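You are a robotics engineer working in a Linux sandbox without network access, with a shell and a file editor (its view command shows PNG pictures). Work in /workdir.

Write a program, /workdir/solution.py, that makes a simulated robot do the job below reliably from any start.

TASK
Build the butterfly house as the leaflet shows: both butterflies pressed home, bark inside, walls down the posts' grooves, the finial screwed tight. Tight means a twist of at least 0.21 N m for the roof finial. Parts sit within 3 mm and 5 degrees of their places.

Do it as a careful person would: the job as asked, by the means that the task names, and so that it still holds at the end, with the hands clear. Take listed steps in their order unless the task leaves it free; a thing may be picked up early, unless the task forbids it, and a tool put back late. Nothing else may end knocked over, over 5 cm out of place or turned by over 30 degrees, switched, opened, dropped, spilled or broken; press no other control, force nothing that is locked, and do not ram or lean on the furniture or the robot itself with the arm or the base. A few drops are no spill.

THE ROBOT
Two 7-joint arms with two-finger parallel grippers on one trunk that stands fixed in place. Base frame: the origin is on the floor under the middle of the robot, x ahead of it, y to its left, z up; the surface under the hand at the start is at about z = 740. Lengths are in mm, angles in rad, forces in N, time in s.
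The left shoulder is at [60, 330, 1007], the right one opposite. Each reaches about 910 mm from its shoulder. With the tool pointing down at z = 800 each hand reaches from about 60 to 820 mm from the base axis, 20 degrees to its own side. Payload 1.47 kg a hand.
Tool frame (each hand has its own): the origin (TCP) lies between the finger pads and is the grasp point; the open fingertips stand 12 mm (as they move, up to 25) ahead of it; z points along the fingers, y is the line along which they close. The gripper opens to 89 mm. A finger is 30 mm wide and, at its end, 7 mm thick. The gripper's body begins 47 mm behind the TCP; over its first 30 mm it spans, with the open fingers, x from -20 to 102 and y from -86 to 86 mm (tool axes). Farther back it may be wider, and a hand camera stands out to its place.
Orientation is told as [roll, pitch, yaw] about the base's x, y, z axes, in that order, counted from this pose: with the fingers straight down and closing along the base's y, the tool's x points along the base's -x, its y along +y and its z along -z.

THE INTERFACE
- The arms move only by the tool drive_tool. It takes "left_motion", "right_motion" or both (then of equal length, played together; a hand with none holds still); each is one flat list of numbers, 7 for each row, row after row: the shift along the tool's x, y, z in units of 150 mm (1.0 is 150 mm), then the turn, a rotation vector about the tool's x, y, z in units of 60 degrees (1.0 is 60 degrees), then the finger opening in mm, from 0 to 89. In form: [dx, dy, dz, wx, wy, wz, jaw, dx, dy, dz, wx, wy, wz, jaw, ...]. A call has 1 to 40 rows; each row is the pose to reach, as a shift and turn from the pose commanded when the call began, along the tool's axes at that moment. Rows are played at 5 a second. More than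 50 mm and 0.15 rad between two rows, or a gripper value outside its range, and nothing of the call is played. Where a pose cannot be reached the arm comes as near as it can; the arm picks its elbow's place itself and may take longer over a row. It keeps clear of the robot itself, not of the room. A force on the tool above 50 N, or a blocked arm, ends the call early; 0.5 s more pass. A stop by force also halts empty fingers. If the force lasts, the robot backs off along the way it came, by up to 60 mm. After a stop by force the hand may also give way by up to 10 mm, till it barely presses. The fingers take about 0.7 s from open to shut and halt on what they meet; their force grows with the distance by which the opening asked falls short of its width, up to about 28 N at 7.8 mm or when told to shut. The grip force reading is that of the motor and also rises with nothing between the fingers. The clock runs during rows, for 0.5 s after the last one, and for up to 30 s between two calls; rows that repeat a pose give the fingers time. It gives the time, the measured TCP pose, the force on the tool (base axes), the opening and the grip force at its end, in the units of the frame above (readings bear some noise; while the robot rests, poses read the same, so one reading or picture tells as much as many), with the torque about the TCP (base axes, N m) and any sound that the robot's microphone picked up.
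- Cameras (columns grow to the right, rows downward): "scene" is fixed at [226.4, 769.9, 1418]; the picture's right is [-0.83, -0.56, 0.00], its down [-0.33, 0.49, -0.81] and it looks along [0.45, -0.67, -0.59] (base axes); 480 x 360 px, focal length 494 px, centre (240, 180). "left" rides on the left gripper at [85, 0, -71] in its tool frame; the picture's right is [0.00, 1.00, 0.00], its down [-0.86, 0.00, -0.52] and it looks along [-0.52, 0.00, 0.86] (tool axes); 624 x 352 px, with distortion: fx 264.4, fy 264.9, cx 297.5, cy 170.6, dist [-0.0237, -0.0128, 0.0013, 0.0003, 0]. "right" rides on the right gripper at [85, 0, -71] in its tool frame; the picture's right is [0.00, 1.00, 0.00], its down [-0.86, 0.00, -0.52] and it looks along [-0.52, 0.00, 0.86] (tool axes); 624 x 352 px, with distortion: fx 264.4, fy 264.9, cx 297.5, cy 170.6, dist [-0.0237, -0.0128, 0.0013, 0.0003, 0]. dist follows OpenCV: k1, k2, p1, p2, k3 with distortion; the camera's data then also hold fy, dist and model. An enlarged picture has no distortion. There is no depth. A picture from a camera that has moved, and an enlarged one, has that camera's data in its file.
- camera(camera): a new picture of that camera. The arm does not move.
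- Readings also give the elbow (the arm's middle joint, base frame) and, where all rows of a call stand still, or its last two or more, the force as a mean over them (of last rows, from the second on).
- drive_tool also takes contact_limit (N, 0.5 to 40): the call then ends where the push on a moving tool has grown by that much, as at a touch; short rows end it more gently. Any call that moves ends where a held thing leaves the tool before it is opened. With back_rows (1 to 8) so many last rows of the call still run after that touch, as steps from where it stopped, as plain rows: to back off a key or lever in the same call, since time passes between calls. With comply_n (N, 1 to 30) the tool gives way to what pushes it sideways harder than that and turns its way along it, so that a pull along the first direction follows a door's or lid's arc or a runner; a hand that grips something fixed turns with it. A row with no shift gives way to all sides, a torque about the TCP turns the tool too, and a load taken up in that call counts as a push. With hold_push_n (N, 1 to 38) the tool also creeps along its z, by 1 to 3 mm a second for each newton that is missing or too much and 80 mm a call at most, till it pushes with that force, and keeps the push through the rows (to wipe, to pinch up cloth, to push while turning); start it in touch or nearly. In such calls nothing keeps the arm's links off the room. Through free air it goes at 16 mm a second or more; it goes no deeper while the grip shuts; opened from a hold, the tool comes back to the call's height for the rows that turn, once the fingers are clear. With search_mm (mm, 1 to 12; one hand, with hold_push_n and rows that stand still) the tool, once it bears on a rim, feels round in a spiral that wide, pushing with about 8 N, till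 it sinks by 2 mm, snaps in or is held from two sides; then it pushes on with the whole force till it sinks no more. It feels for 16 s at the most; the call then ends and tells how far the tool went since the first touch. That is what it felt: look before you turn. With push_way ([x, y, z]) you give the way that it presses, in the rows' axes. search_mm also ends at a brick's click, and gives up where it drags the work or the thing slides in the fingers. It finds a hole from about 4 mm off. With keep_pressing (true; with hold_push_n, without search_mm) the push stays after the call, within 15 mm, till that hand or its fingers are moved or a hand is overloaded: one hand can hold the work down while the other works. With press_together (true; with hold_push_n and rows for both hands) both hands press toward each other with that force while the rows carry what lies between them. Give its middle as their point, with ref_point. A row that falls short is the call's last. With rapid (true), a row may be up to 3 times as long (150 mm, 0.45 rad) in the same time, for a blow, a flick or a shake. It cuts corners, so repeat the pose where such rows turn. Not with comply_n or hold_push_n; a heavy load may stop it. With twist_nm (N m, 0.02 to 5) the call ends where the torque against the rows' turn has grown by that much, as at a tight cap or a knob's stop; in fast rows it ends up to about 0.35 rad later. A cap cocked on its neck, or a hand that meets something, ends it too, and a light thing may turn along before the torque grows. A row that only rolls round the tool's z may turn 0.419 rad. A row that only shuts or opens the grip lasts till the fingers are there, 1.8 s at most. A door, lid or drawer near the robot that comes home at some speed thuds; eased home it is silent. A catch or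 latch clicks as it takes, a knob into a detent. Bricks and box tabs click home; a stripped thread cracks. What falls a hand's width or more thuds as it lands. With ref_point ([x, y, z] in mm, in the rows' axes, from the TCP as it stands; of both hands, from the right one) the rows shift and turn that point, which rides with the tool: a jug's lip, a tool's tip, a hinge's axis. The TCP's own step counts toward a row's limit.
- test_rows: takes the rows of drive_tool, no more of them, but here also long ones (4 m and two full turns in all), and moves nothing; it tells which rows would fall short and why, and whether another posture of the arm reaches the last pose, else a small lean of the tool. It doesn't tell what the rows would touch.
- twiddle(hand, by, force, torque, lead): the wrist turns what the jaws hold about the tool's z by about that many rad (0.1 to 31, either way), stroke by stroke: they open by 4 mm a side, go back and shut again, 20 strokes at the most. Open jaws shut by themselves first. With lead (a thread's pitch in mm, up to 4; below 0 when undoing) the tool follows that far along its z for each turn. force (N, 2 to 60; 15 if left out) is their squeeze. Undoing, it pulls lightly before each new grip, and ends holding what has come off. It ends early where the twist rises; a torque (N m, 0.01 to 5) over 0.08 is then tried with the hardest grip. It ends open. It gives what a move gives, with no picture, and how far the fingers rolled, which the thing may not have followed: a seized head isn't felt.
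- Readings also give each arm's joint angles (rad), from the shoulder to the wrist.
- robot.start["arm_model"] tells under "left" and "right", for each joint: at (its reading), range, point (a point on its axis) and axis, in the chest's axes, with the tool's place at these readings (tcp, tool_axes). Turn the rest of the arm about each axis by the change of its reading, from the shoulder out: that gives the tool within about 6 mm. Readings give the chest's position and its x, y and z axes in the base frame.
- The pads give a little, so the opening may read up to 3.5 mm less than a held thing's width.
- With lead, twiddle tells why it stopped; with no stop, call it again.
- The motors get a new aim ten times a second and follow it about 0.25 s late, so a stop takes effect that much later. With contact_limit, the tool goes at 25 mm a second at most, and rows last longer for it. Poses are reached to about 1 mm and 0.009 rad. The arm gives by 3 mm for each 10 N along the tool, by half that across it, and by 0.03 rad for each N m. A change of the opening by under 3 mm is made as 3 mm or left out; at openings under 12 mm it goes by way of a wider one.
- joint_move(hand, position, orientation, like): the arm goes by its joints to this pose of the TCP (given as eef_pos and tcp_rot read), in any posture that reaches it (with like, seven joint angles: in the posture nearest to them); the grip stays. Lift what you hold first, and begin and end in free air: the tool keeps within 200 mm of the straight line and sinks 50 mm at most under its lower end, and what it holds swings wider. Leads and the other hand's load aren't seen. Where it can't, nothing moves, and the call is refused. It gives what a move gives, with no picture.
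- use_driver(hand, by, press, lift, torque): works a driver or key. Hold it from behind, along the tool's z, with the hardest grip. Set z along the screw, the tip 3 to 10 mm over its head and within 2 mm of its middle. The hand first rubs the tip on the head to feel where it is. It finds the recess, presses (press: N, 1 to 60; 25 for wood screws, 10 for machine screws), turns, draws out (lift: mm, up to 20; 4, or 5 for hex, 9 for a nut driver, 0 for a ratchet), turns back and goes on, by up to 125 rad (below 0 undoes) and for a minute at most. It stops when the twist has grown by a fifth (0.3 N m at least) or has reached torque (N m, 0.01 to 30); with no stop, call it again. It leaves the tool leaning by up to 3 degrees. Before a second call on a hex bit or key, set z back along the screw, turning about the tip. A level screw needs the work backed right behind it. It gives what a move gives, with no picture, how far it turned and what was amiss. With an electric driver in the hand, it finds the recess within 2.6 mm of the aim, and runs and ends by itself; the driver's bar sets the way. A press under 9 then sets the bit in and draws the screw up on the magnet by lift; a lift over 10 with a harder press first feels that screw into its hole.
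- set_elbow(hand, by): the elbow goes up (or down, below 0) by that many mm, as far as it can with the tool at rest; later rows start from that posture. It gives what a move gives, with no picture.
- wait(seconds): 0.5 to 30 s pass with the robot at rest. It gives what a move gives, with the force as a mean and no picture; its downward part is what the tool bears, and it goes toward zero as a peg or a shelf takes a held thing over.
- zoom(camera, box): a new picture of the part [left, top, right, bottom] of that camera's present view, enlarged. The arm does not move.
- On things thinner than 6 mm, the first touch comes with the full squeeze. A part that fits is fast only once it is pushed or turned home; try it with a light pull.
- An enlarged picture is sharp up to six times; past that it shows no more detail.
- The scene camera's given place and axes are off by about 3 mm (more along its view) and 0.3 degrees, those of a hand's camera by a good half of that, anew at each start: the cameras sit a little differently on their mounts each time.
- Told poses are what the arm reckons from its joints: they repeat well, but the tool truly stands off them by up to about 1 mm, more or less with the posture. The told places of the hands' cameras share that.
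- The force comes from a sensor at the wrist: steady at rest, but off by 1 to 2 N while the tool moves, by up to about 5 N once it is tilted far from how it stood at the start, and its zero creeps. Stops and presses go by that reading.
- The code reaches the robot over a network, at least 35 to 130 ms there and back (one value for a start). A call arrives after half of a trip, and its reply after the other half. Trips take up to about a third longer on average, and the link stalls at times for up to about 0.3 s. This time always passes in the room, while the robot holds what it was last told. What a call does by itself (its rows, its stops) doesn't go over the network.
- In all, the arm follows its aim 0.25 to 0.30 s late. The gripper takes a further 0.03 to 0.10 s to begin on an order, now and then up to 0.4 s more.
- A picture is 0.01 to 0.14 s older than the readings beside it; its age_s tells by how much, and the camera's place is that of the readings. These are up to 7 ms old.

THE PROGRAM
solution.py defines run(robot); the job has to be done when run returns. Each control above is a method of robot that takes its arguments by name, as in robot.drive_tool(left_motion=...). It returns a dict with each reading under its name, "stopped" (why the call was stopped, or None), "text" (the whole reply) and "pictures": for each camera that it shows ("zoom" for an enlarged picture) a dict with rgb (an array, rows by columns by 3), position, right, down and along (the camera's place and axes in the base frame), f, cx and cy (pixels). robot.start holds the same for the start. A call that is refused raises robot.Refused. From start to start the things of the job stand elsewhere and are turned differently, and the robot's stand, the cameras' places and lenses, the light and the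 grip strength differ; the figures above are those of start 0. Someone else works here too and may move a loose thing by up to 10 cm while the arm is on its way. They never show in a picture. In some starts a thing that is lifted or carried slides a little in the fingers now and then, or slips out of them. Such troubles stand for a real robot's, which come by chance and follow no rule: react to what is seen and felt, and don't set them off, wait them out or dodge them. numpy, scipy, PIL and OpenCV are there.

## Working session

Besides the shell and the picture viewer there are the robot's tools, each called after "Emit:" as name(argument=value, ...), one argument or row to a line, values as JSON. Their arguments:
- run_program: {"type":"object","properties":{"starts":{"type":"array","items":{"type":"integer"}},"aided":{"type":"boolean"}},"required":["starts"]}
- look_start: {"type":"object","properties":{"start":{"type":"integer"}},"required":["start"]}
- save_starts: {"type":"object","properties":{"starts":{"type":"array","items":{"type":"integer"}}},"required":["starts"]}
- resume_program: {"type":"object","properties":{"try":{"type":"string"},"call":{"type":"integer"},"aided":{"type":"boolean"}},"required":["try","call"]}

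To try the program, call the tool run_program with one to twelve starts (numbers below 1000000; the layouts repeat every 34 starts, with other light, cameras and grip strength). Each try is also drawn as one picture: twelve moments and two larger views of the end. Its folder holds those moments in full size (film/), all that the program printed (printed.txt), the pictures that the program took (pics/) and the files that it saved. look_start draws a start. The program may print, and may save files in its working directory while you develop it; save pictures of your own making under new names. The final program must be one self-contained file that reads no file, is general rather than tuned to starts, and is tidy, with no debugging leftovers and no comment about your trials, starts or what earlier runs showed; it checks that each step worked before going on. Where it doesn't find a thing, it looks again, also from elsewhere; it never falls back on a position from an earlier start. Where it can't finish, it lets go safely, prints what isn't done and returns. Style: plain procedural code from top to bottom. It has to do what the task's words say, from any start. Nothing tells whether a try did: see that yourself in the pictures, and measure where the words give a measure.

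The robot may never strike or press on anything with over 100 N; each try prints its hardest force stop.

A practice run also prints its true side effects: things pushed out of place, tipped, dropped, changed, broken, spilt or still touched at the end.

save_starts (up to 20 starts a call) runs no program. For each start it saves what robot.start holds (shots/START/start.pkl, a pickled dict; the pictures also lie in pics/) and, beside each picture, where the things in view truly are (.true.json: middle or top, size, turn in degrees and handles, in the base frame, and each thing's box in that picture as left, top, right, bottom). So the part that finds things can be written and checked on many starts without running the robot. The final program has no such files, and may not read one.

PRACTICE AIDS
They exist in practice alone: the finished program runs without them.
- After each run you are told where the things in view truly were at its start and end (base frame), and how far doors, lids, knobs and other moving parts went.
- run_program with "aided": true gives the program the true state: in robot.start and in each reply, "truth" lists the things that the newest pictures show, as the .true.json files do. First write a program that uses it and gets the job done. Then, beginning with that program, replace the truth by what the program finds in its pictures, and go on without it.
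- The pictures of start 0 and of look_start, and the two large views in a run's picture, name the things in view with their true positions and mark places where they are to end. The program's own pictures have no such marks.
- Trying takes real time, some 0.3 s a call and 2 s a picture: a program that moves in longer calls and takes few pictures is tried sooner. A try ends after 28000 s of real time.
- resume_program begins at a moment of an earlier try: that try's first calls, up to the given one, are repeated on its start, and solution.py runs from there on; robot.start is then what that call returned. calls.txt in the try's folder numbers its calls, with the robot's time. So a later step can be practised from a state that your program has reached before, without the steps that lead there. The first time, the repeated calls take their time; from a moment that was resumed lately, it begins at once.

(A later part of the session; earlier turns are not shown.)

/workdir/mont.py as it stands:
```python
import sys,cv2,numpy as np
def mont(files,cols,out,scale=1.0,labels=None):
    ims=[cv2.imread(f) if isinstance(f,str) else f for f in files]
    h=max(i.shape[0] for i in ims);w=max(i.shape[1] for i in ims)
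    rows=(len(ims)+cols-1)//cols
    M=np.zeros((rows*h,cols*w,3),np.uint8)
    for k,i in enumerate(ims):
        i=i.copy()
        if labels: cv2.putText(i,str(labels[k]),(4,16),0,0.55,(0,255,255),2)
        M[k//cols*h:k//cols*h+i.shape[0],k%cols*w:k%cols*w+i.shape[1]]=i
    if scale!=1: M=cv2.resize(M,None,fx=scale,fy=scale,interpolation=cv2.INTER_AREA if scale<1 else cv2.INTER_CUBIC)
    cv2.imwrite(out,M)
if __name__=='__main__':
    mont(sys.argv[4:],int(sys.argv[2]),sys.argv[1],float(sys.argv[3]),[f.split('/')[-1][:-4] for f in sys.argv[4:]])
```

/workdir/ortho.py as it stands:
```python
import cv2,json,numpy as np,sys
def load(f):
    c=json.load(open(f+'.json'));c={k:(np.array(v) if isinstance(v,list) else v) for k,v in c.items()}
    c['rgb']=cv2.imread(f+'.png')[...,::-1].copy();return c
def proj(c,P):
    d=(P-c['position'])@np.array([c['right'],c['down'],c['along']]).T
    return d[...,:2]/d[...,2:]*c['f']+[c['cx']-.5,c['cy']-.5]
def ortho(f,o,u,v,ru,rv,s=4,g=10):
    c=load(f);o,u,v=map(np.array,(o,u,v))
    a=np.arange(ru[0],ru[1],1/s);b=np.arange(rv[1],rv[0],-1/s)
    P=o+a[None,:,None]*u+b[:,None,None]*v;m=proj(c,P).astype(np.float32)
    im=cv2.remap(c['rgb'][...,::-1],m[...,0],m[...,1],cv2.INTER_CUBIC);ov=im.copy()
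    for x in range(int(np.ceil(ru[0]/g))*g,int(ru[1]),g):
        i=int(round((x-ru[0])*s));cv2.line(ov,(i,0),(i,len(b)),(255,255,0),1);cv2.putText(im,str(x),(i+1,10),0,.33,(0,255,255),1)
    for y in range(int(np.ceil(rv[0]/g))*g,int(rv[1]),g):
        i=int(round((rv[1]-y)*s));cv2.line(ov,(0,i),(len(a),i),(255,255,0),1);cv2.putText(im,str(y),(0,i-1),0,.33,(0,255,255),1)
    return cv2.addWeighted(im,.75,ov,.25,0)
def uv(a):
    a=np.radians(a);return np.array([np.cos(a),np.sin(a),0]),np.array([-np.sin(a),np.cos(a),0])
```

```bash
cd /workdir; cat dev.py | head -220; cat smoke.py; cat allsmoke.sh; cat edit.py
```

```text
import sys,os,json,time
sys.path.insert(0,'/workdir')
import glob as _g
for _f in sorted(_g.glob(os.environ.get('SRC','/workdir/src')+'/*.py')): exec(compile(open(_f).read(),_f,'exec'))
from ortho import load as load_pic
from mont import mont
np.set_printoptions(precision=2,suppress=True,linewidth=170)
def V(f,corr=(0,0,0)):
    c=load_pic(f);return make_view(c,tuple(np.round(c['position']/3)),corr)
def draw(view,items,blockers=[],scale=1,im=None):
    im=cv2.resize(view['rgb'][...,::-1],None,fx=scale,fy=scale,interpolation=cv2.INTER_CUBIC) if im is None else im
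    for model,T in items:
        p,px,n,l=visible_edges(model,T,view,blockers+view['blockers'],most=900)
        if not len(p): continue
        w,s=edge_peaks(view,px,n,7);ok=(s*np.exp(-.5*(w/1.2)**2)).max(1)>.3
        for q,o in zip(px,ok): cv2.circle(im,tuple(np.rint(((q+.5)*scale-.5)*8).astype(int)),5,(0,255,0) if o else (255,0,255),-1,cv2.LINE_AA,3)
    return im
def ypr(T):
    return np.r_[T[:3,3],Rotation.from_matrix(T[:3,:3]).as_euler('ZYX')/DEG]
import pickle
SURV=[0,4,5,6,9,17,22,27,32]
def survey_data(s):
    vs,tr=pickle.load(open(f'/workdir/runs/011_start{s}/views.pkl','rb'))
    for v in vs:
        v['smooth']=cv2.GaussianBlur(v['rgb'].astype(np.float32),(0,0),0.7);v['blockers']=[(gripper_solids(round(v['gap']))[:-3],v['tool'],1.5)]
    return vs,tr
def remount(v,corr):
    C=shifted(inv(v['from base']),inv(v['from base'])[:3,:3]@corr);return dict(v,eye=C[:3,3],**{'from base':inv(C)})
KIND={'butterfly house floor':'floor','grooved corner post':'post','plain back wall':'back wall','one-slot side wall':'side wall','three-slot front wall':'front wall','bark strip':'bark','butterfly house roof':'roof','copper nectar cup':'cup','roof finial':'finial','orange stem butterfly':'orange butterfly','blue stem butterfly':'blue butterfly'}
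def true_pose(t):
    k=KIND[t['name']];c=np.array(t['centre'])
    mid={'floor':(0,-33,122),'post':(0,0,80.5),'bark':(0,0,62.5),'roof':(0,0,34.5),'cup':(0,0,14),'finial':(0,0,20)}.get(k,(0,0,74.5) if 'wall' in k else (0,2,29.5))
    R=rot(Z*(t['yaw']+(90 if k=='bark' else 0))*DEG)
    if 'butterfly' in k or t['tilt']>30: R=R@rot(X*t['tilt']*DEG)
    T=pose(c,R)@pose(-np.array(mid))
    if k in('floor','roof','cup') and t['tilt']==0 and abs(T[2,3]-740)<1.1: T[2,3]=740
    return k,T
@functools.cache
def tiles_of(s):
    vs,tr=survey_data(s);o={}
    for h in HANDS:
        c=mount_error([v for v in vs if v['hand']==h and v['tag']=='cal'][0])
        o[h]=[remount(v,c) for v in vs if v['hand']==h and v['tag'] in('full','tile','cal')]
    return o,[true_pose(t) for t in tr]
def ortho_m(views,T,ru,rv,s=3,g=10):
    a=np.arange(ru[0],ru[1],1/s);b=np.arange(rv[1],rv[0],-1/s)
    P=at(T,np.stack(np.broadcast_arrays(a[None],b[:,None],0.),-1));im=np.zeros(P.shape[:2]+(3,),np.uint8)
    for v in sorted(views,key=lambda v:v['f']):
        px=project(v,P)[0];ok=in_picture(v,px);im[ok]=cv2.remap(v['rgb'][...,::-1],px.astype(np.float32),None,cv2.INTER_CUBIC)[ok]
    ov=im.copy()
    for x in range(int(np.ceil(ru[0]/g))*g,int(ru[1]),g):
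        i=int(round((x-ru[0])*s));cv2.line(ov,(i,0),(i,len(b)),(255,255,0),1)
        if x%(2*g)==0: cv2.putText(im,str(x),(i+1,10),0,.33,(0,0,255),1)
    for y in range(int(np.ceil(rv[0]/g))*g,int(rv[1]),g):
        i=int(round((rv[1]-y)*s));cv2.line(ov,(0,i),(len(a),i),(255,255,0),1);cv2.putText(im,str(y),(0,i-1),0,.33,(0,0,255),1)
    return cv2.addWeighted(im,.75,ov,.25,0)
def true_racks(tr):
    W=[T for k,T in tr if 'wall' in k];P=[T for k,T in tr if k=='post'];B=sorted([T for k,T in tr if k=='bark'],key=lambda T:-T[1,3]);o={}
    F=[T for k,T in tr if k=='front wall'][0];Bk=[T for k,T in tr if k=='back wall'][0];d=(Bk-F)[:3,3]
    c=np.mean([T[:3,3] for T in W],0);o['wall rack']=yawed(np.arctan2(d[1],d[0])/DEG-np.arctan2(100,-104)/DEG,(*c[:2],740))
    P=sorted(P,key=lambda T:T[1,3]);d=(P[-1]-P[0])[:3,3];c=np.mean([T[:3,3] for T in P],0);o['post rack']=yawed(np.arctan2(d[1],d[0])/DEG,(*c[:2],740))
    d=(B[1]-B[0])[:3,3];o['bark rack']=yawed(np.arctan2(d[1],d[0])/DEG,(*B[0][:2,3],740))@pose((91,0,0))
    return o
ALL=("leaflet","floor","wall rack","bark rack","post rack","roof","side wall","side wall","back wall","front wall","post","post","post","post","bark","bark","orange butterfly","blue butterfly","cup","finial")
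def versus(thing,tr):
    "distance of the middle and angle to the nearest true pose"
    k=thing['kind'];c=[T for j,T in tr if j==k]
    if not c or thing['pose'] is None: return (0,0)
    m=SHAPES[k]['middle'];T=thing['pose'];U=min(c,key=lambda U:norm(at(U,m)-at(T,m)))
    n={'roof':4,'cup':72,'bark':2,'post rack':2,'wall rack':2}.get(k,2 if 'wall' in k else 1)
    return norm(at(U,m)-at(T,m)),(min(apart(U,T@yawed(360*i/n))[1] for i in range(n)) if k!='finial' else abs(np.arccos(T[2,2])-np.arccos(U[2,2]))/DEG)
def world(tr):
    "things from a truth list"
    NOW['things']=[];tr=[true_pose(t) for t in tr if t['name'] in KIND];R={}
    for k,T in true_racks(tr).items(): R[k]=add_thing(k);R[k]['pose']=T@pose((0,2.5,0)) if k=='wall rack' else T
    add_thing('leaflet',pose((868,0,740)))
    for k,T in tr:
        t=add_thing(k);seat_in(t,R.get('wall rack' if k in WALLS else k+' rack'),T)
LOGF=[None]
def log(*a):
    if LOGF[0] is None: LOGF[0]=open('log.txt','w')
    print('%6.1f'%NOW['read']['t'],*a,file=LOGF[0],flush=True)
def start_no(): return int(os.path.basename(os.getcwd()).split('start')[1]) if 'start' in os.getcwd() else int(os.environ.get('START',0))
def status(h):
    r=NOW['read'];return f"{h[0]} at {ypr(tool(h))[:3].round(1)} gap {r[h+'_finger_gap']} f {r[h+'_ft_force']} m {r[h+'_moment']}"
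STD=('t','text','pictures','truth','stopped','chest position','chest axes')
TRUTH={};COUNT=[0]
def spy(pictures=True):
    "log calls and fits; save overlays"
    g=globals();_order=g['order'];_fit=g['fit_edges']
    def order(control,**a):
        r=_order(control,**a);COUNT[0]+=1
        if r.get('truth'): TRUTH['now']=r['truth']
        if control!='zoom':
            h=a.get('hand') or ('left' if 'left_motion' in a else 'right' if 'right_motion' in a else TRUTH.get('hand','left'));TRUTH['hand']=h
            ex={k:v for k,v in r.items() if k not in STD and not k.startswith(('left_','right_','stopped')) and 'joints allow' not in k}
            log('#%d'%COUNT[0],control[:5],{k:v for k,v in a.items() if 'motion' not in k and k not in('hand','position','orientation','like','push_way')} or '',status(h),(r.get('stopped') or '').split(':')[-1][:45],ex or '')
        return r
    def fit_edges(model,T0,errors,views,blockers,about=None,searches=1):
        f=_fit(model,T0,errors,views,blockers,about,searches);who=sys._getframe(1);name=who.f_code.co_name
        if name=='<listcomp>' or name=='<genexpr>': who=sys._getframe(2);name=who.f_code.co_name
        if name=='fit_anew': who=sys._getframe(2);name=who.f_code.co_name
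        if name in('refit','refit_held','is_gone','side_view','let_go','leans'):
            th=who.f_locals.get('thing') or who.f_locals['base'];k=th['kind'];tr=[true_pose(t) for t in TRUTH.get('now',[]) if KIND.get(t['name'])==k];d=''
            if tr:
                m=SHAPES[k]['middle'];U=min((T for _,T in tr),key=lambda U:norm(at(U,m)-at(f['pose'],m)));d='vs truth %s'%(at(f['pose'],m)-at(U,m)).round(1)
            n=COUNT[0];log('   FIT',name,k,'m%.2f'%f['match'],'len%d'%f['length'],'moved %.1f mm %.1f deg'%apart(T0,f['pose']),ypr(f['pose']).round(1),'err',error_at(f,f['pose'][:3,3]).round(2),d)
            if pictures:
                os.makedirs('fits',exist_ok=True)
                pickle.dump(dict(kind=k,T0=T0,fit=f,errors=errors,about=about,views=[{a:b for a,b in v.items() if a not in('smooth','shares','blockers')}|dict(bl=[(b[1],len(b[0])) for b in v['blockers']]) for v in views],things=[(t['kind'],t['pose'] if not t['held'] else tool(t['held'])@t['grip'],t is th,t['base'] is th) for t in NOW['things']]),open(f'fits/{n:04d}_{name}_{k.replace(" ","")}.pkl','wb'))
                cv2.imwrite(f'fits/{n:04d}_{name}_{k.replace(" ","")}.jpg',np.vstack([draw(v,[(model,f['pose'])],blockers) for v in views]),[1,85])
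        return f
    g['order']=order;g['fit_edges']=fit_edges
def gauge():
    for h in HANDS:
        set_gap(h,89);e=mount_error(take_view(h,(130,200,470,352)));log('mount',h,e)
        if e is not None: NOW['mount'][h]=e

def sheet(run,names,cols=2,out='tmp/a.png',scale=1):
    "names: 'prefix:index' of overlay strips"
    ims=[]
    for n in names:
        n,_,i=n.partition(':');f=sorted(_g.glob(f'/workdir/runs/{run}/fits/*{n}*.jpg'))[0];im=cv2.imread(f);k=im.shape[0]//350
        ims+=[im[350*j:350*j+350] for j in ([int(c) for c in i] if i else range(k)) if j<k]
    ims+=[ims[0]*0]*(-len(ims)%cols)
    im=np.vstack([np.hstack(ims[i:i+cols]) for i in range(0,len(ims),cols)]);cv2.imwrite('/workdir/'+out,cv2.resize(im,None,fx=scale,fy=scale,interpolation=cv2.INTER_AREA))
def rec(run,name):
    "a saved fit: kind, T0, fit, views, things"
    r=pickle.load(open(sorted(_g.glob(f'/workdir/runs/{run}/fits/*{name}*.pkl'))[0],'rb'))
    for v in r['views']:
        v['smooth']=cv2.GaussianBlur(v['rgb'].astype(np.float32),(0,0),0.7);v['blockers']=[(gripper_solids(round(v['gap']))[:-3],v['tool'],1.5)]+[(gripper_solids(40),T,2.) for T,n in v['bl'][1:2]]
    r['known']=[(SHAPES[k]['solids'],T,1.) for k,T,me,member in r['things'] if T is not None and not me and not member and k!='leaflet'];return r
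def shrink(v,point,most=6):
    k=most/(v['f']/norm(point-v['eye']))
    if k>=1: return v
    w,h=int(624*k),int(350*k);k=w/624;rgb=cv2.resize(v['rgb'],None,fx=k,fy=k,interpolation=cv2.INTER_AREA)
    return dict(v,rgb=rgb,smooth=cv2.GaussianBlur(rgb.astype(np.float32),(0,0),0.7),f=v['f']*k,centre=(v['centre']+.5)*k-.5)
def narrate():
    "log the main events"
    g=globals()
    def wrap(name,before=None,after=None):
        f=g[name]
        def w(*a,**k):
            if before: log(*before(*a))
            try: r=f(*a,**k)
            except Trouble as e:
                if name=='work_on': log('TROUBLE',e)
                raise
            if after: log(*after(r,*a))
            return r
        g[name]=w
    wrap('work_on');wrap('put_down',lambda t:('NOTE put down',t['kind']));wrap('push_home',None,lambda r,t,*a:('PUSHED',t['kind'],round(r,1),NOW['heard']));wrap('note_done',None,None)
    wrap('travel',None,lambda r,h,q:('   travelled, posture off %.2f'%np.abs(reading(h,'joint angles')-q).max(),));wrap('settle_in',None,lambda r,t,T:('NOTE found',t['kind'],ypr(T).round(),t['base'] and t['base']['kind'],'vs truth %.1f mm %.1f deg'%versus(t,[true_pose(x) for x in TRUTH.get('now',[]) if x['name'] in KIND])))
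    wrap('take',lambda t,w,x:('MOVE',t['kind'],w['hand'],w['grasp']['lean'],w['grasp']['width'],ypr(t['pose']).round()),lambda r,*a:('took',) if r else('NOTE not taken',))
    wrap('lower',None,lambda r,t,w,T:('LEFT',r,((tool(w['hand'])@t['grip'])-T)[:3,3].round(1),w['place']['base'] and w['place']['base']['kind'],'drop',w['drop']))
    wrap('let_go',None,lambda r,t,b,T:true_seats('') or ('SEAT',ypr(t['seat'] if b else t['pose']).round(1)) if t['pose'] is not None else('NOT SEEN',))
    wrap('rehearse',None,lambda r,f,T:('NOTE rehearse',ypr(T)[[0,1,3]].round(),r[0],[m[0]['kind'] for m in r[1]]))
    wrap('twist_taken',None,lambda r,h:('TWIDDLE twist %.3f'%r,));wrap('hold_down',lambda h,f:('NOTE hold down',h),lambda r,*a:('NOTE held',))
    wrap("hand_over",lambda t,o,w:("NOTE hand over",t["kind"],o["hand"],o["grasp"]["lean"],w["grasp"]["lean"],w["grasp"]["width"]),lambda r,*a:("NOTE handed",));wrap("leans",None,lambda r,t,s:true_seats('bark') or ("NOTE leans",r,ypr(t["seat"]).round(1)));wrap("set_upright",lambda t,w:("NOTE right",w["hand"],w["by"].round(1),round(w["cost"],1)));wrap("drag",lambda t,w:("NOTE drag",t["kind"],w["hand"],w["by"].round()));wrap("look_at_held",None,lambda r,t:("NOTE hangs",r,"%.1f mm %.1f deg"%apart(t["grip"],inv(t["grasp"]["tool"]))))
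    wrap('lose',lambda t:('NOTE lost',t['kind']))
    _fw=g['find_way']
    def find_way(*a):
        r=_fw(*a)
        if r is None: pickle.dump(a,open(f'noway{start_no()}_{COUNT[0]}.pkl','wb'));log('NOTE no way',a[0],ypr(forward(a[0],a[1])[7]).round(),ypr(forward(a[0],a[2])[7]).round())
        return r
    g['find_way']=find_way
def built(start,P,upto=7):
    "the world of a layout with the house built on a floor at P"
    from truths import truth
    world(truth(start%34));fl=things_of('floor')[0];fl['pose']=P;NOW['site']=P
    for step in STEPS[:upto]:
        for x in step:
            t=[t for t in things_of(x[0]) if not t['done']][0];set_pose(t,P@x[1]);note_done(t,x,fl)
    return fl
SEEN={}
def true_seats(tag):
    "log how far the parts in the house truly are from their seats"
    tr=[(t,*true_pose(t)) for t in TRUTH.get('now',[]) if t['name'] in KIND];F=[T for t,k,T in tr if k=='floor']
    if not F: return
    o=[]
    for i,(k,S,_) in enumerate(x for step in STEPS for x in step):
        m=(0,0,36) if k in BUTTERFLIES else SHAPES[k]['middle']
        c=[(at(inv(F[0]),t['centre'])-at(S,(0,2,29.5) if k in BUTTERFLIES else m),t['tilt']) for t,j,T in tr if j==k]
        if c:
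            d,tilt=min(c,key=lambda c:norm(c[0]))
            if norm(d)<25: SEEN[i]=(k,d.round(1).tolist(),tilt,round(NOW['read']['t']))
            if 2.2<norm(d)<25 or norm(d)<25 and tilt>2: o.append(SEEN[i][:3])
    if o: log('TRUE',tag,o)
def verdict():
    for c in ('scene','left','right'): order('camera',camera=c);true_seats('end')
    log('VERDICT seen',len(SEEN),'of 15; off:',[v for v in SEEN.values() if norm(np.array(v[1]))>2.2 or v[2]>2])
# ---- fault injection (practice only): the fingers are opened in the middle of a carry, to try the recovery
class GiveUp(Exception): pass
def truth_of(kind,near=None):
    c=[t for t in TRUTH.get('now',[]) if KIND.get(t['name'])==kind]
    return [(np.round(t['centre']).astype(int).tolist(),'tilt',t['tilt'],'yaw',t['yaw']) for t in c]
def snapshot():
    th=NOW['things'];idx=lambda b:next(i for i,t in enumerate(th) if t is b)
    return [dict({k:v for k,v in t.items() if k!='base'},base=None if t['base'] is None else idx(t['base'])) for t in th]
def restore(snap):
    NOW['things']=[dict(t) for t in snap]
    for t in NOW['things']: t['base']=None if t['base'] is None else NOW['things'][t['base']]
def save_case(tag):
    tiles={}
    for h in HANDS:
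        tiles[h]=[]
        for x0,y0,w,hh in [(45,0,510,288)]+[(x,y,178,100) for x in (0,149,298,446) for y in (0,84,168,252)]:
            v=take_view(h,(x0,y0,x0+w,y0+hh));tiles[h].append(dict(jpg=cv2.imencode('.jpg',v['rgb'],[1,95])[1],**{k:v[k] for k in('f','centre','eye','from base')}))
    order('camera',camera='scene')
    pickle.dump(dict(things=snapshot(),tiles=tiles,truth=TRUTH.get('now'),now={k:NOW[k] for k in('mount','wood','gap','aim','gauged')},read={k:v for k,v in NOW['read'].items() if k not in('pictures','truth')}),open(f'case_{tag}.pkl','wb'))
def inject(chance,seed=0,most=6,cases=True):
    g=globals();rng=np.random.default_rng(start_no()+1000*seed);S=dict(rows=None,n=0,case=False,notfound=0)
    _play,_carry,_find,_work=g['play'],g['carry'],g['find'],g['work_on']
    def carry(thing,way):
        k=thing['kind'];p=chance.get(k,chance.get('wall',0) if k in WALLS else chance.get('butterfly',0) if k in BUTTERFLIES else 0)
        d=norm((tool(way['hand'])-way['pose']@inv(thing['grip']))[:3,3])
        S['rows']=int(rng.uniform(0,1)*(d/20+6)) if rng.random()<p and S['n']<most and thing.get('drops',0)<1 else None
        try: return _carry(thing,way)
        finally: S['rows']=None
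    def play(hand,poses,**o):
"runs the job against the kinematic stand-in with fits that always agree"
import dev,mock,os,sys,runpy,numpy as np,time,pickle
from truths import truth
dev.fit_edges=lambda m,T0,e,v,b,about=None,searches=1: dict(pose=T0,match=.9,errors=e,about=T0[:3,3],length=999)
dev.holds=lambda h,w: dev.NOW['gap'][h]==0
dev.look_for_lost=lambda:True
dev.screw_on=lambda t,f,h:(t.update(done=True),dev.let_go(t,f,h))
def pd(t):
    dev.log('NOTE put down',t['kind']);dev.set_gap(t['held'],89);p=next(dev.table_spots(t,dev.resting(t['kind'],*dev.RESTS.get(t['kind'],[(0,0)])[0]),dev.obstacles(t),1));dev.seat_in(t,None,p['poses'][0])
dev.put_down=pd
os.chdir('/workdir/tmp');dev.spy(False);dev.narrate()
for n in sys.argv[1:] or ['0']:
    os.environ['START']=n;dev.LOGF[0]=open(f'smoke{n}.txt','w');t=time.time();dev.begin(mock.Robot(int(n)));dev.world(truth(int(n)))
    if os.environ.get('SITED'): dev.NOW['things']=pickle.load(open(f'sited{n}.pkl','rb'));dev.NOW['site']=dev.things_of('floor')[0]['pose']
    dev.build();print(n,'%.0fs'%(time.time()-t),'sim %.0f'%dev.NOW['read']['t'],[t['kind'] for t in dev.NOW['things'] if not t['done'] and t['kind'] not in('leaflet','floor',*dev.SEATS)],flush=True)
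#!/bin/bash
# allsmoke.sh N... : two at a time
export OMP_NUM_THREADS=1
printf "%s\n" "$@" | xargs -P 2 -I{} sh -c 'python smoke.py {} 2>&1 | tail -3 | cut -c1-200'
def sub(f,*pairs):
    s=open('/workdir/src/'+f).read()
    for a,b in zip(pairs[::2],pairs[1::2]):
        assert s.count(a)==1,(f,a,s.count(a));s=s.replace(a,b)
    open('/workdir/src/'+f,'w').write(s)
```

```bash
cd /workdir; cat src/b_arms.py; sed -n 220,300p dev.py
```

```text
# ---------------------------------------------------------------- the arms and the room that they need

TABLE = 740.0
LEAFLET = 868.0
SHOULDER = {"left": np.array([60, 330, 1007.0]), "right": np.array([60, -330, 1007.0])}
SIDE = {"left": 1, "right": -1}
SIGNS = {"left": np.array([-1, 1, -1, 1, -1, 1, -1.0]), "right": np.ones(7)}
LOWEST = np.array([-3.054, -2.024, -3.054, 0.5, -3.054, -1.658, -3.054])
HIGHEST = np.array([3.054, 2.059, 3.054, 3.0, 3.054, 2.4, 3.054])
UPPER_ARM, FOREARM, WRIST = np.array([[52.5, 0, 293], [-77.5, 0, 342.5], [-76, 0, 97]])
FLANGE = yawed(180, (0, 0, 150))
DOWN = np.diag([-1.0, 1, -1])
CAMERA = pose((85, 0, -70.5), np.array([[0, 1, 0], [-0.855, 0, -0.5186], [-0.5186, 0, 0.855]]).T)
HOUSING = [taper([(-47, 21, 49), (-105, 30, 49), (-150, 37.5, 38)]), box((-58, -30), (-16, 16), (-122, -85)),
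           solid(at(CAMERA, list(itertools.product((-15, 15), (-15, 15), (-30, -1))))),
           solid([(x, y, z) for x, z in ((30, -112), (30, -148), (104, -100), (88, -88)) for y in (-12, 12)])]
LINK_BALLS = ((4, np.outer(np.arange(-300, 1, 50), Z), 60), (5, np.array([[-40, 0, 0]]), 62),
              (6, np.outer(np.arange(-135, -20, 22), Z), 52))
# The searches for a way, in their order: the room that is wanted, the kind of search and its effort.
SEARCHES = ((25, "vias", 0), (25, "level", 0), (25, "vias", 30), (16, "level", 0), (16, "vias", 30), (16, "trees", 200),
            (9, "level", 0), (9, "trees", 300), (4, "trees", 500))


def spin(axis, angle):
    """Turns about the y axis (1) or the z axis (2) by an array of angles."""
    i, j = (axis + 1) % 3, (axis + 2) % 3
    R = np.zeros(np.shape(angle) + (3, 3))
    R[..., axis, axis] = 1
    R[..., i, i] = R[..., j, j] = np.cos(angle)
    R[..., j, i] = np.sin(angle)
    R[..., i, j] = -R[..., j, i]
    return R


def forward(hand, q):
    """The poses of the seven joints and of the tool, for one posture or for many."""
    q = np.asarray(q) * SIGNS[hand]
    frames = [pose(SHOULDER[hand])]
    for k, offset in enumerate((0, 0, 0, UPPER_ARM, FOREARM, 0, WRIST)):
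        link = np.zeros(q.shape[:-1] + (4, 4))
        link[..., :3, :3], link[..., :3, 3], link[..., 3, 3] = spin(2 - k % 2, q[..., k]), offset, 1
        frames.append(frames[-1] @ link)
    return frames[1:] + [frames[-1] @ FLANGE]


def postures(hand, T):
    """The postures that bring the tool to a pose, sampled along the last joint."""
    q7 = np.linspace(-2.9, 2.9, 120)
    flange = T @ inv(FLANGE)
    R6 = flange[:3, :3] @ spin(2, -q7)
    wrist = flange[:3, 3] - R6 @ WRIST - SHOULDER[hand]
    cosine = (norm(wrist) ** 2 - norm(UPPER_ARM) ** 2 - norm(FOREARM) ** 2) / (2 * norm(UPPER_ARM) * norm(FOREARM))
    q7, R6, wrist, cosine = (v[np.abs(cosine) < 1] for v in (q7, R6, wrist, cosine))
    q4 = np.arccos(cosine) + np.arccos(unit(UPPER_ARM) @ unit(FOREARM))
    seen4, seen6 = UPPER_ARM @ spin(1, q4) + FOREARM, np.einsum("nij,ni->nj", R6, wrist)
    cosine = seen4[:, 2] / np.hypot(seen6[:, 0], seen6[:, 2])
    q7, R6, q4, seen4, seen6, cosine = (v[np.abs(cosine) < 1] for v in (q7, R6, q4, seen4, seen6, cosine))
    q6 = -np.arccos(cosine) - np.arctan2(seen6[:, 0], seen6[:, 2])
    seen5 = np.einsum("nij,nj->ni", spin(1, q6), seen6)
    q5 = np.arctan2(seen4[:, 1], seen4[:, 0]) - np.arctan2(seen5[:, 1], seen5[:, 0])
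    R3 = R6 @ spin(1, -q6) @ spin(2, -q5) @ spin(1, -q4)
    q1, q2, q3 = np.arctan2(R3[:, 1, 2], R3[:, 0, 2]), np.arccos(R3[:, 2, 2].clip(-1, 1)), np.arctan2(R3[:, 2, 1], -R3[:, 2, 0])
    Q = np.r_[np.c_[q1, q2, q3, q4, q5, q6, q7], np.c_[q1 + np.pi, -q2, q3 + np.pi, q4, q5, q6, q7]]
    return ((Q + np.pi) % (2 * np.pi) - np.pi) * SIGNS[hand]


def strain(Q):
    """How awkward postures are: near a joint's end, stretched, twisted or with a straight wrist."""
    spare = np.minimum(Q - LOWEST, HIGHEST - Q)
    cost = 12 * (np.maximum(0.5 - spare, 0) ** 2).sum(-1) + 0.25 * (Q[..., [0, 2, 4]] ** 2).sum(-1)
    return np.where((spare.min(-1) > 0.15) & (Q[..., 5] > 0.25), cost + np.maximum(0.6 - Q[..., 5], 0), np.inf)


def follow(hand, Q, T):
    """The postures that the arm takes on a short straight way from the postures Q to the pose T (nan: none)."""
    for _ in range(12):
        frames = forward(hand, Q)
        tool = frames[7]
        miss = np.c_[(T[:3, 3] - tool[:, :3, 3]) / 300,
                     Rotation.from_matrix(T[:3, :3] @ tool[:, :3, :3].transpose(0, 2, 1)).as_rotvec()]
        if norm(miss).max() < 1e-3:
            break
        axes = np.stack([frames[k][:, :3, 2 - k % 2] for k in range(7)], 1) * SIGNS[hand][:, None]
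        arms = np.stack([tool[:, :3, 3] - frames[k][:, :3, 3] for k in range(7)], 1)
        rates = np.concatenate([np.cross(axes, arms) / 300, axes], 2)
        step = (rates @ np.linalg.solve(rates.transpose(0, 2, 1) @ rates + 1e-4 * np.eye(6), miss[..., None]))[..., 0]
        Q = Q + step / np.maximum(1, norm(step) / 0.25)[:, None]
    return np.where(norm(miss)[:, None] < 2e-3, Q, np.nan)


def dots(solids, spacing):
    """Points spread over the skins of solids, their corners among them."""
    points = [s["points"] for s in solids]
    for triangle in np.concatenate([s["triangles"] for s in solids]):
        n = int(norm(triangle - np.roll(triangle, 1, 0)).max() * 1.5 / spacing) + 1
        points.append(np.array([(i, j, n - i - j) for i in range(n + 1) for j in range(n + 1 - i)]) / n @ triangle)
    points = np.concatenate(points)
    return points[np.sort(np.unique(np.rint(points / spacing), axis=0, return_index=True)[1])]


@functools.cache
def gripper_solids(gap):
    return finger_solids(gap) + HOUSING


def gripper_at(T, gap):
    """A gripper as a thing to keep clear of."""
    return dict(pose=T, model=dict(solids=gripper_solids(gap), corners=SHAPES["hand"]["corners"]))


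@functools.cache
def gripper_balls(gap, coarse=False):
    """Points on the gripper and between its fingers, with the room that each needs around it."""
    solids = gripper_solids(gap)
    groups = ((solids[:8], 14, 3), (solids[8:], 22, 8)) if coarse else ((solids[:4], 6, 1), (solids[4:], 12, 5))
    between = [(x, 0, z, 1) for x in (-15, 0, 15) for z in (-20, -30, -40)]
    return np.concatenate([np.c_[points, np.full(len(points), room)]
                           for group, spacing, room in groups for points in [dots(group, spacing)]] + [between])


@functools.cache
def part_balls(kind):
    points = dots(SHAPES[kind]["solids"], 5 + SHAPES[kind]["size"] / 30)
    return np.c_[points, np.zeros(len(points))]


def placed(T, balls):
    """Balls (x, y, z, radius) as carried by one pose or by many."""
    centres = balls[:, :3] @ np.swapaxes(T[..., :3, :3], -1, -2) + T[..., None, :3, 3]
    return np.concatenate([centres, np.broadcast_to(balls[:, 3:], centres.shape[:-1] + (1,))], -1)


def link_balls(frames):
    return np.concatenate([placed(frames[k], np.c_[points, np.full(len(points), radius)])
                           for k, points, radius in LINK_BALLS], -2)


def clearance(balls, things, enough=25.0, table=TABLE, rod=6):
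    """The least room between each set of balls and the table or the things. The thin rod counts as thicker."""
    flat = balls.reshape(-1, 4)
    room = np.minimum(flat[:, 2] - flat[:, 3] - table, enough)
    low, high = (flat[:, :3] - flat[:, 3:] - enough).T.copy(), (flat[:, :3] + flat[:, 3:] + enough).T.copy()
    for thing in things:
        model = thing.get("model") or SHAPES[thing["kind"]]
        corners = at(thing["pose"], model["corners"])
        near = np.flatnonzero(low[2] < corners[:, 2].max())
        for k in (0, 1):
            near = near[(low[k, near] < corners[:, k].max()) & (high[k, near] > corners[:, k].min())]
        if len(near):
            local = at(inv(thing["pose"]), flat[near, :3])
            for piece in model["solids"]:
                radius = flat[near, 3] + rod * (np.sort(piece["high"] - piece["low"])[1] < 7)
                beyond = norm(local - local.clip(piece["low"], piece["high"]))
                close = beyond - radius < room[near]
                distance = outside(piece, local[close])
                distance = np.where(distance > 0, np.maximum(distance, beyond[close]), distance) - radius[close]
                room[near[close]] = np.minimum(room[near[close]], distance)
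    return room.reshape(balls.shape[:-1]).min(-1)


def within_reach(hand, poses):
    return all(norm(at(T, (0, 0, -247)) - SHOULDER[hand]) < 720 and SIDE[hand] * T[1, 3] > -270 for T in poses)


def reach(hand, poses, things):
    """The easiest postures for straight moves from the first of the poses to each other one, and their strain."""
    if not within_reach(hand, poses):
        return None
    Q = postures(hand, poses[0])
    cost = strain(Q)
    if not np.isfinite(cost).any():
        return None
    Q = Q[np.argsort(cost)[:min(np.isfinite(cost).sum(), 25):3]]
    Q = np.stack([Q] + [follow(hand, Q, T) for T in poses[1:]], 1)
    Q = Q[np.isfinite(strain(Q)).all(1)]
    if len(Q):
        Q = Q[clearance(link_balls(forward(hand, Q)), things, 10.0).min(1) > 5]
    if not len(Q):
        return None
    cost = strain(Q).max(1)
    return Q[cost.argmin()], cost.min()


def joint_distance(a, b):
    return norm((a - b) * (1.5, 1.5, 1, 1.2, 0.6, 0.6, 0.4))


def nudged(hand, q, by, yaw=0.0):
    """The posture that an arm takes when its tool shifts and turns by so much, or None if that is too awkward."""
    T = forward(hand, q)[7]
    q = follow(hand, q[None], shifted(turned(T, yaw * Z, T[:3, 3]), by))[0]
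    return q if np.isfinite(strain(q)) else None


def grow_way(hand, start, goal, free_share, tries):
    """Grows a tree of postures from each end until the two meet. Returns the postures on that way."""
    trees = [[[start]], [[goal]]]
    for k in range(tries):
        own, other = trees[k % 2], trees[1 - k % 2]
        if k % 6 < 4:
            by = RNG.normal((0, 0, 40), 70) if k % 5 else RNG.uniform(20, 150) * Z
            target = nudged(hand, own[RNG.integers(len(own))][-1], by, RNG.normal(0, 0.5) * (k % 5 > 2))
        else:
            target = start + RNG.random() * (goal - start) + RNG.normal(size=7) * RNG.uniform(0.1, 0.7)
        for tree in (own, other) if target is not None and np.isfinite(strain(target)) else ():
            path = min(tree, key=lambda path: joint_distance(path[-1], target))
            share = free_share(path[-1], target)
            if share < 1:
                target = path[-1] + 0.75 * share * (target - path[-1])
                if joint_distance(path[-1], target) < 0.05:
                    break
            tree.append(path + [target])
            if share == 1 and tree is other:
                return trees[0][-1] + trees[1][-1][-2::-1]
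    return []


def shortest_way(nodes, penalties, free_share, free, tries):
    """The cheapest free way from the first of these postures to the last one. Some pairs are known to be free."""
    length = joint_distance(nodes[:, None], nodes) + penalties + penalties[:, None]
    for _ in range(tries):
        before = dijkstra(length, indices=len(nodes) - 1, return_predecessors=True)[1]
        if before[0] < 0:
            break
        route = [0]
        while route[-1] != len(nodes) - 1:
            route.append(before[route[-1]])
        steps = list(zip(route, route[1:]))
        for a, b in steps[-1:] + steps[:-1]:
            if (a, b) not in free and free_share(nodes[a], nodes[b]) < 1:
                length[a, b] = length[b, a] = 0
                break
            free.add((a, b))
        else:
            return nodes[route]
    return None


def level_ways(hand, start, goal):
    """Ways on which the tool rises, goes across and turns about the vertical alone, then sinks; the lowest first."""
    A, B = forward(hand, np.array([start, goal]))[7]
    R, across = B[:3, :3] @ A[:3, :3].T, (B - A)[:3, 3] * (1, 1, 0)
    yaw = np.arctan2(R[1, 0] - R[0, 1], R[0, 0] + R[1, 1])
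    turn = min((yaw, yaw - 2 * np.pi * np.sign(yaw)), key=lambda turn: abs(abs(turn) - abs(goal[6] - start[6])))
    turns, shifts = int(abs(turn) / 0.45) + 1, int(norm(across) / 120) + 1
    turning, shifting = [(0 * Z, turn / turns)] * turns, [(across / shifts, 0)] * shifts
    both = [(across / max(turns, shifts), turn / max(turns, shifts))] * max(turns, shifts)
    for lift, steps in itertools.product((0, 40, 80, 120, 160), (both, shifting + turning, turning + shifting)):
        way = [start]
        for step in [((max(0, (B - A)[2, 3]) + lift) * Z, 0)] + steps:
            way.append(nudged(hand, way[-1], *step))
            if way[-1] is None:
                break
        else:
            yield way + [goal]


def find_way(hand, start, goal, groups, things, sway=None, tries=len(SEARCHES)):
    """Postures to pass on a free way to a goal, with these groups of balls riding on the tool.

    With a sway there is a load: it goes low over the bench, and tilts by at most so many degrees more than it has to."""
    ends = forward(hand, np.array([start, goal]))[7]

    def tilts(tools):
        return np.arccos((tools[:, 2, :3] @ ends[:, 2, :3].T).clip(-1, 1)).sum(1) / DEG / 2

    def room(Q):
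        frames = forward(hand, Q)
        tools, riding = frames[7], [placed(frames[7], balls) for balls in groups]
        front = tools[:, 0, 3] - 355 - 3 * wanted if sway else riding[0][..., 0].min(1) - 240
        spare = np.stack([clearance(balls, things, 40.0) for balls in riding + [link_balls(frames)]] + [front], 1)
        if sway:
            spare[(tilts(tools) > tilts(ends)[0] + sway) | (tools[:, 2, 3] > max(1100, *ends[:, 2, 3]) + 90)] = -np.inf
        return tools, spare

    def free_share(a, b):
        swing = norm(forward(hand, a)[7][:3, 3] - forward(hand, b)[7][:3, 3]) + 200 * np.abs(a - b).max()
        tools, spare = room(np.linspace(a, b, int(swing / 14) + 3))
        far = norm(tools[:, None, :3, 3] - ends[:, :3, 3])[..., None]
        free = (spare > np.minimum(wanted, (np.minimum(room_at_ends, wanted) - 3 + wanted / 120 * far).min(1))).all(1)
        return 1 if free.all() else max(0, free.argmin() - 1) / len(free)

    vias = []
    for wanted, search, count in SEARCHES[:tries]:
        room_at_ends = room(np.array([start, goal]))[1]
        for (T, q), k in itertools.product(zip(ends, (start, goal)), range(count * (search == "vias"))):
            aside = RNG.normal(size=3) * (60, 60, 0) * (k % 3) - RNG.uniform(0, 80) * T[:3, 2] * (k % 2)
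            via = nudged(hand, q, 240 * ((0.618 * k + wanted / 50) % 1) ** 1.5 * Z + aside)
            if via is not None and room(via[None])[1].min() > wanted:
                vias.append(via)
        if search == "vias":
            nodes = [start, *vias, goal]
        elif search == "trees":
            nodes = grow_way(hand, start, goal, free_share, count)
        else:
            nodes = next((way for way in (level_ways(hand, start, goal) if sway else ())
                          if all(free_share(a, b) == 1 for a, b in zip(way, way[1:]))), [])
        if nodes:
            nodes = np.array(nodes)
            height = (forward(hand, nodes)[7][:, 2, 3] - ends[:, 2, 3].max()).clip(0) * bool(sway)
            free = set() if search == "vias" else {(k, k + 1) for k in range(len(nodes))}
            way = shortest_way(nodes, 0.2 + height / 120, free_share, free, 200)
            if way is not None:
                return way
    return None
    def play(hand,poses,**o):
        th=load(hand)
        if S['rows'] is None or not th or sys._getframe(1).f_code.co_name!='travel': return _play(hand,poses,**o)
        if S['rows']>=len(poses): S['rows']-=len(poses);return _play(hand,poses,**o)
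        k=S['rows'];S['rows']=None;S['n']+=1;S['case']=cases;th['drops']=th.get('drops',0)+1
        part=list(poses[:k+3]);gaps=[0]*k+[min(89,th['grasp']['width']+12)]*3
        rows=[float(v) for T,gp in zip(part,gaps) for s in [inv(NOW['aim'][hand])@T] for v in (*s[:3,3]/150,*rotvec(s)/(60*DEG),gp)]
        order('drive_tool',**{hand+'_motion':rows});NOW['aim'][hand]=tool(hand);set_gap(hand,min(89,th['grasp']['width']+12));order('wait',seconds=2);set_gap(hand,0)
        r=order('camera',camera='scene');cv2.imwrite(f'drop{S["n"]}.jpg',order('zoom',camera='scene',box=[60.,20.,420.,290.])['pictures']['zoom']['rgb'][...,::-1])
        log('NOTE DROP',S['n'],th['kind'],'from',at(tool(hand)@th['grip'],SHAPES[th['kind']]['middle']).round(),'truth',truth_of(th['kind']));true_seats('drop')
        return False
    def find(thing,views,*a):
        if S['case']: S['case']=False;save_case(S['n'])
        return _find(thing,views,*a)
    def work_on(seats,floor,troubles):
        if troubles>=7 or S['notfound']>=2:
            S['notfound']=0;th=next((t for t in lost()+NOW['things'] if t['kind'] in [s[0] for s in seats] and not t['done'] and (t['pose'] is None or t.get('drops'))),None) or next(t for t in NOW['things'] if t['kind'] in [s[0] for s in seats] and not t['done'])
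            order('camera',camera='scene');log('NOTE GIVE UP',th['kind'],truth_of(th['kind']));raise GiveUp(th)
        try: r=_work(seats,floor,troubles);S['notfound']=0;return r
        except Trouble as e: S['notfound']=(S['notfound']+1)*str(e).startswith('not found');raise
    _build=g['build']
    def build():
        while True:
            try: return _build()
            except GiveUp as e:
                th=e.args[0]
                if th['kind'] in('floor','post','roof','finial'): return
                if th['held']: put_down(th)
                step=next(s for s in STEPS if any(x[0]==th['kind'] for x in s));x=next(x for x in open_seats(step,things_of('floor')[0]) if x[0]==th['kind'])
                step[:]=[y for y in step if y is not x];th['drops']=9
                NOW['things']=[t for t in NOW['things'] if t is not th or t['pose'] is not None]
    g.update(play=play,carry=carry,find=find,work_on=work_on,build=build)
```

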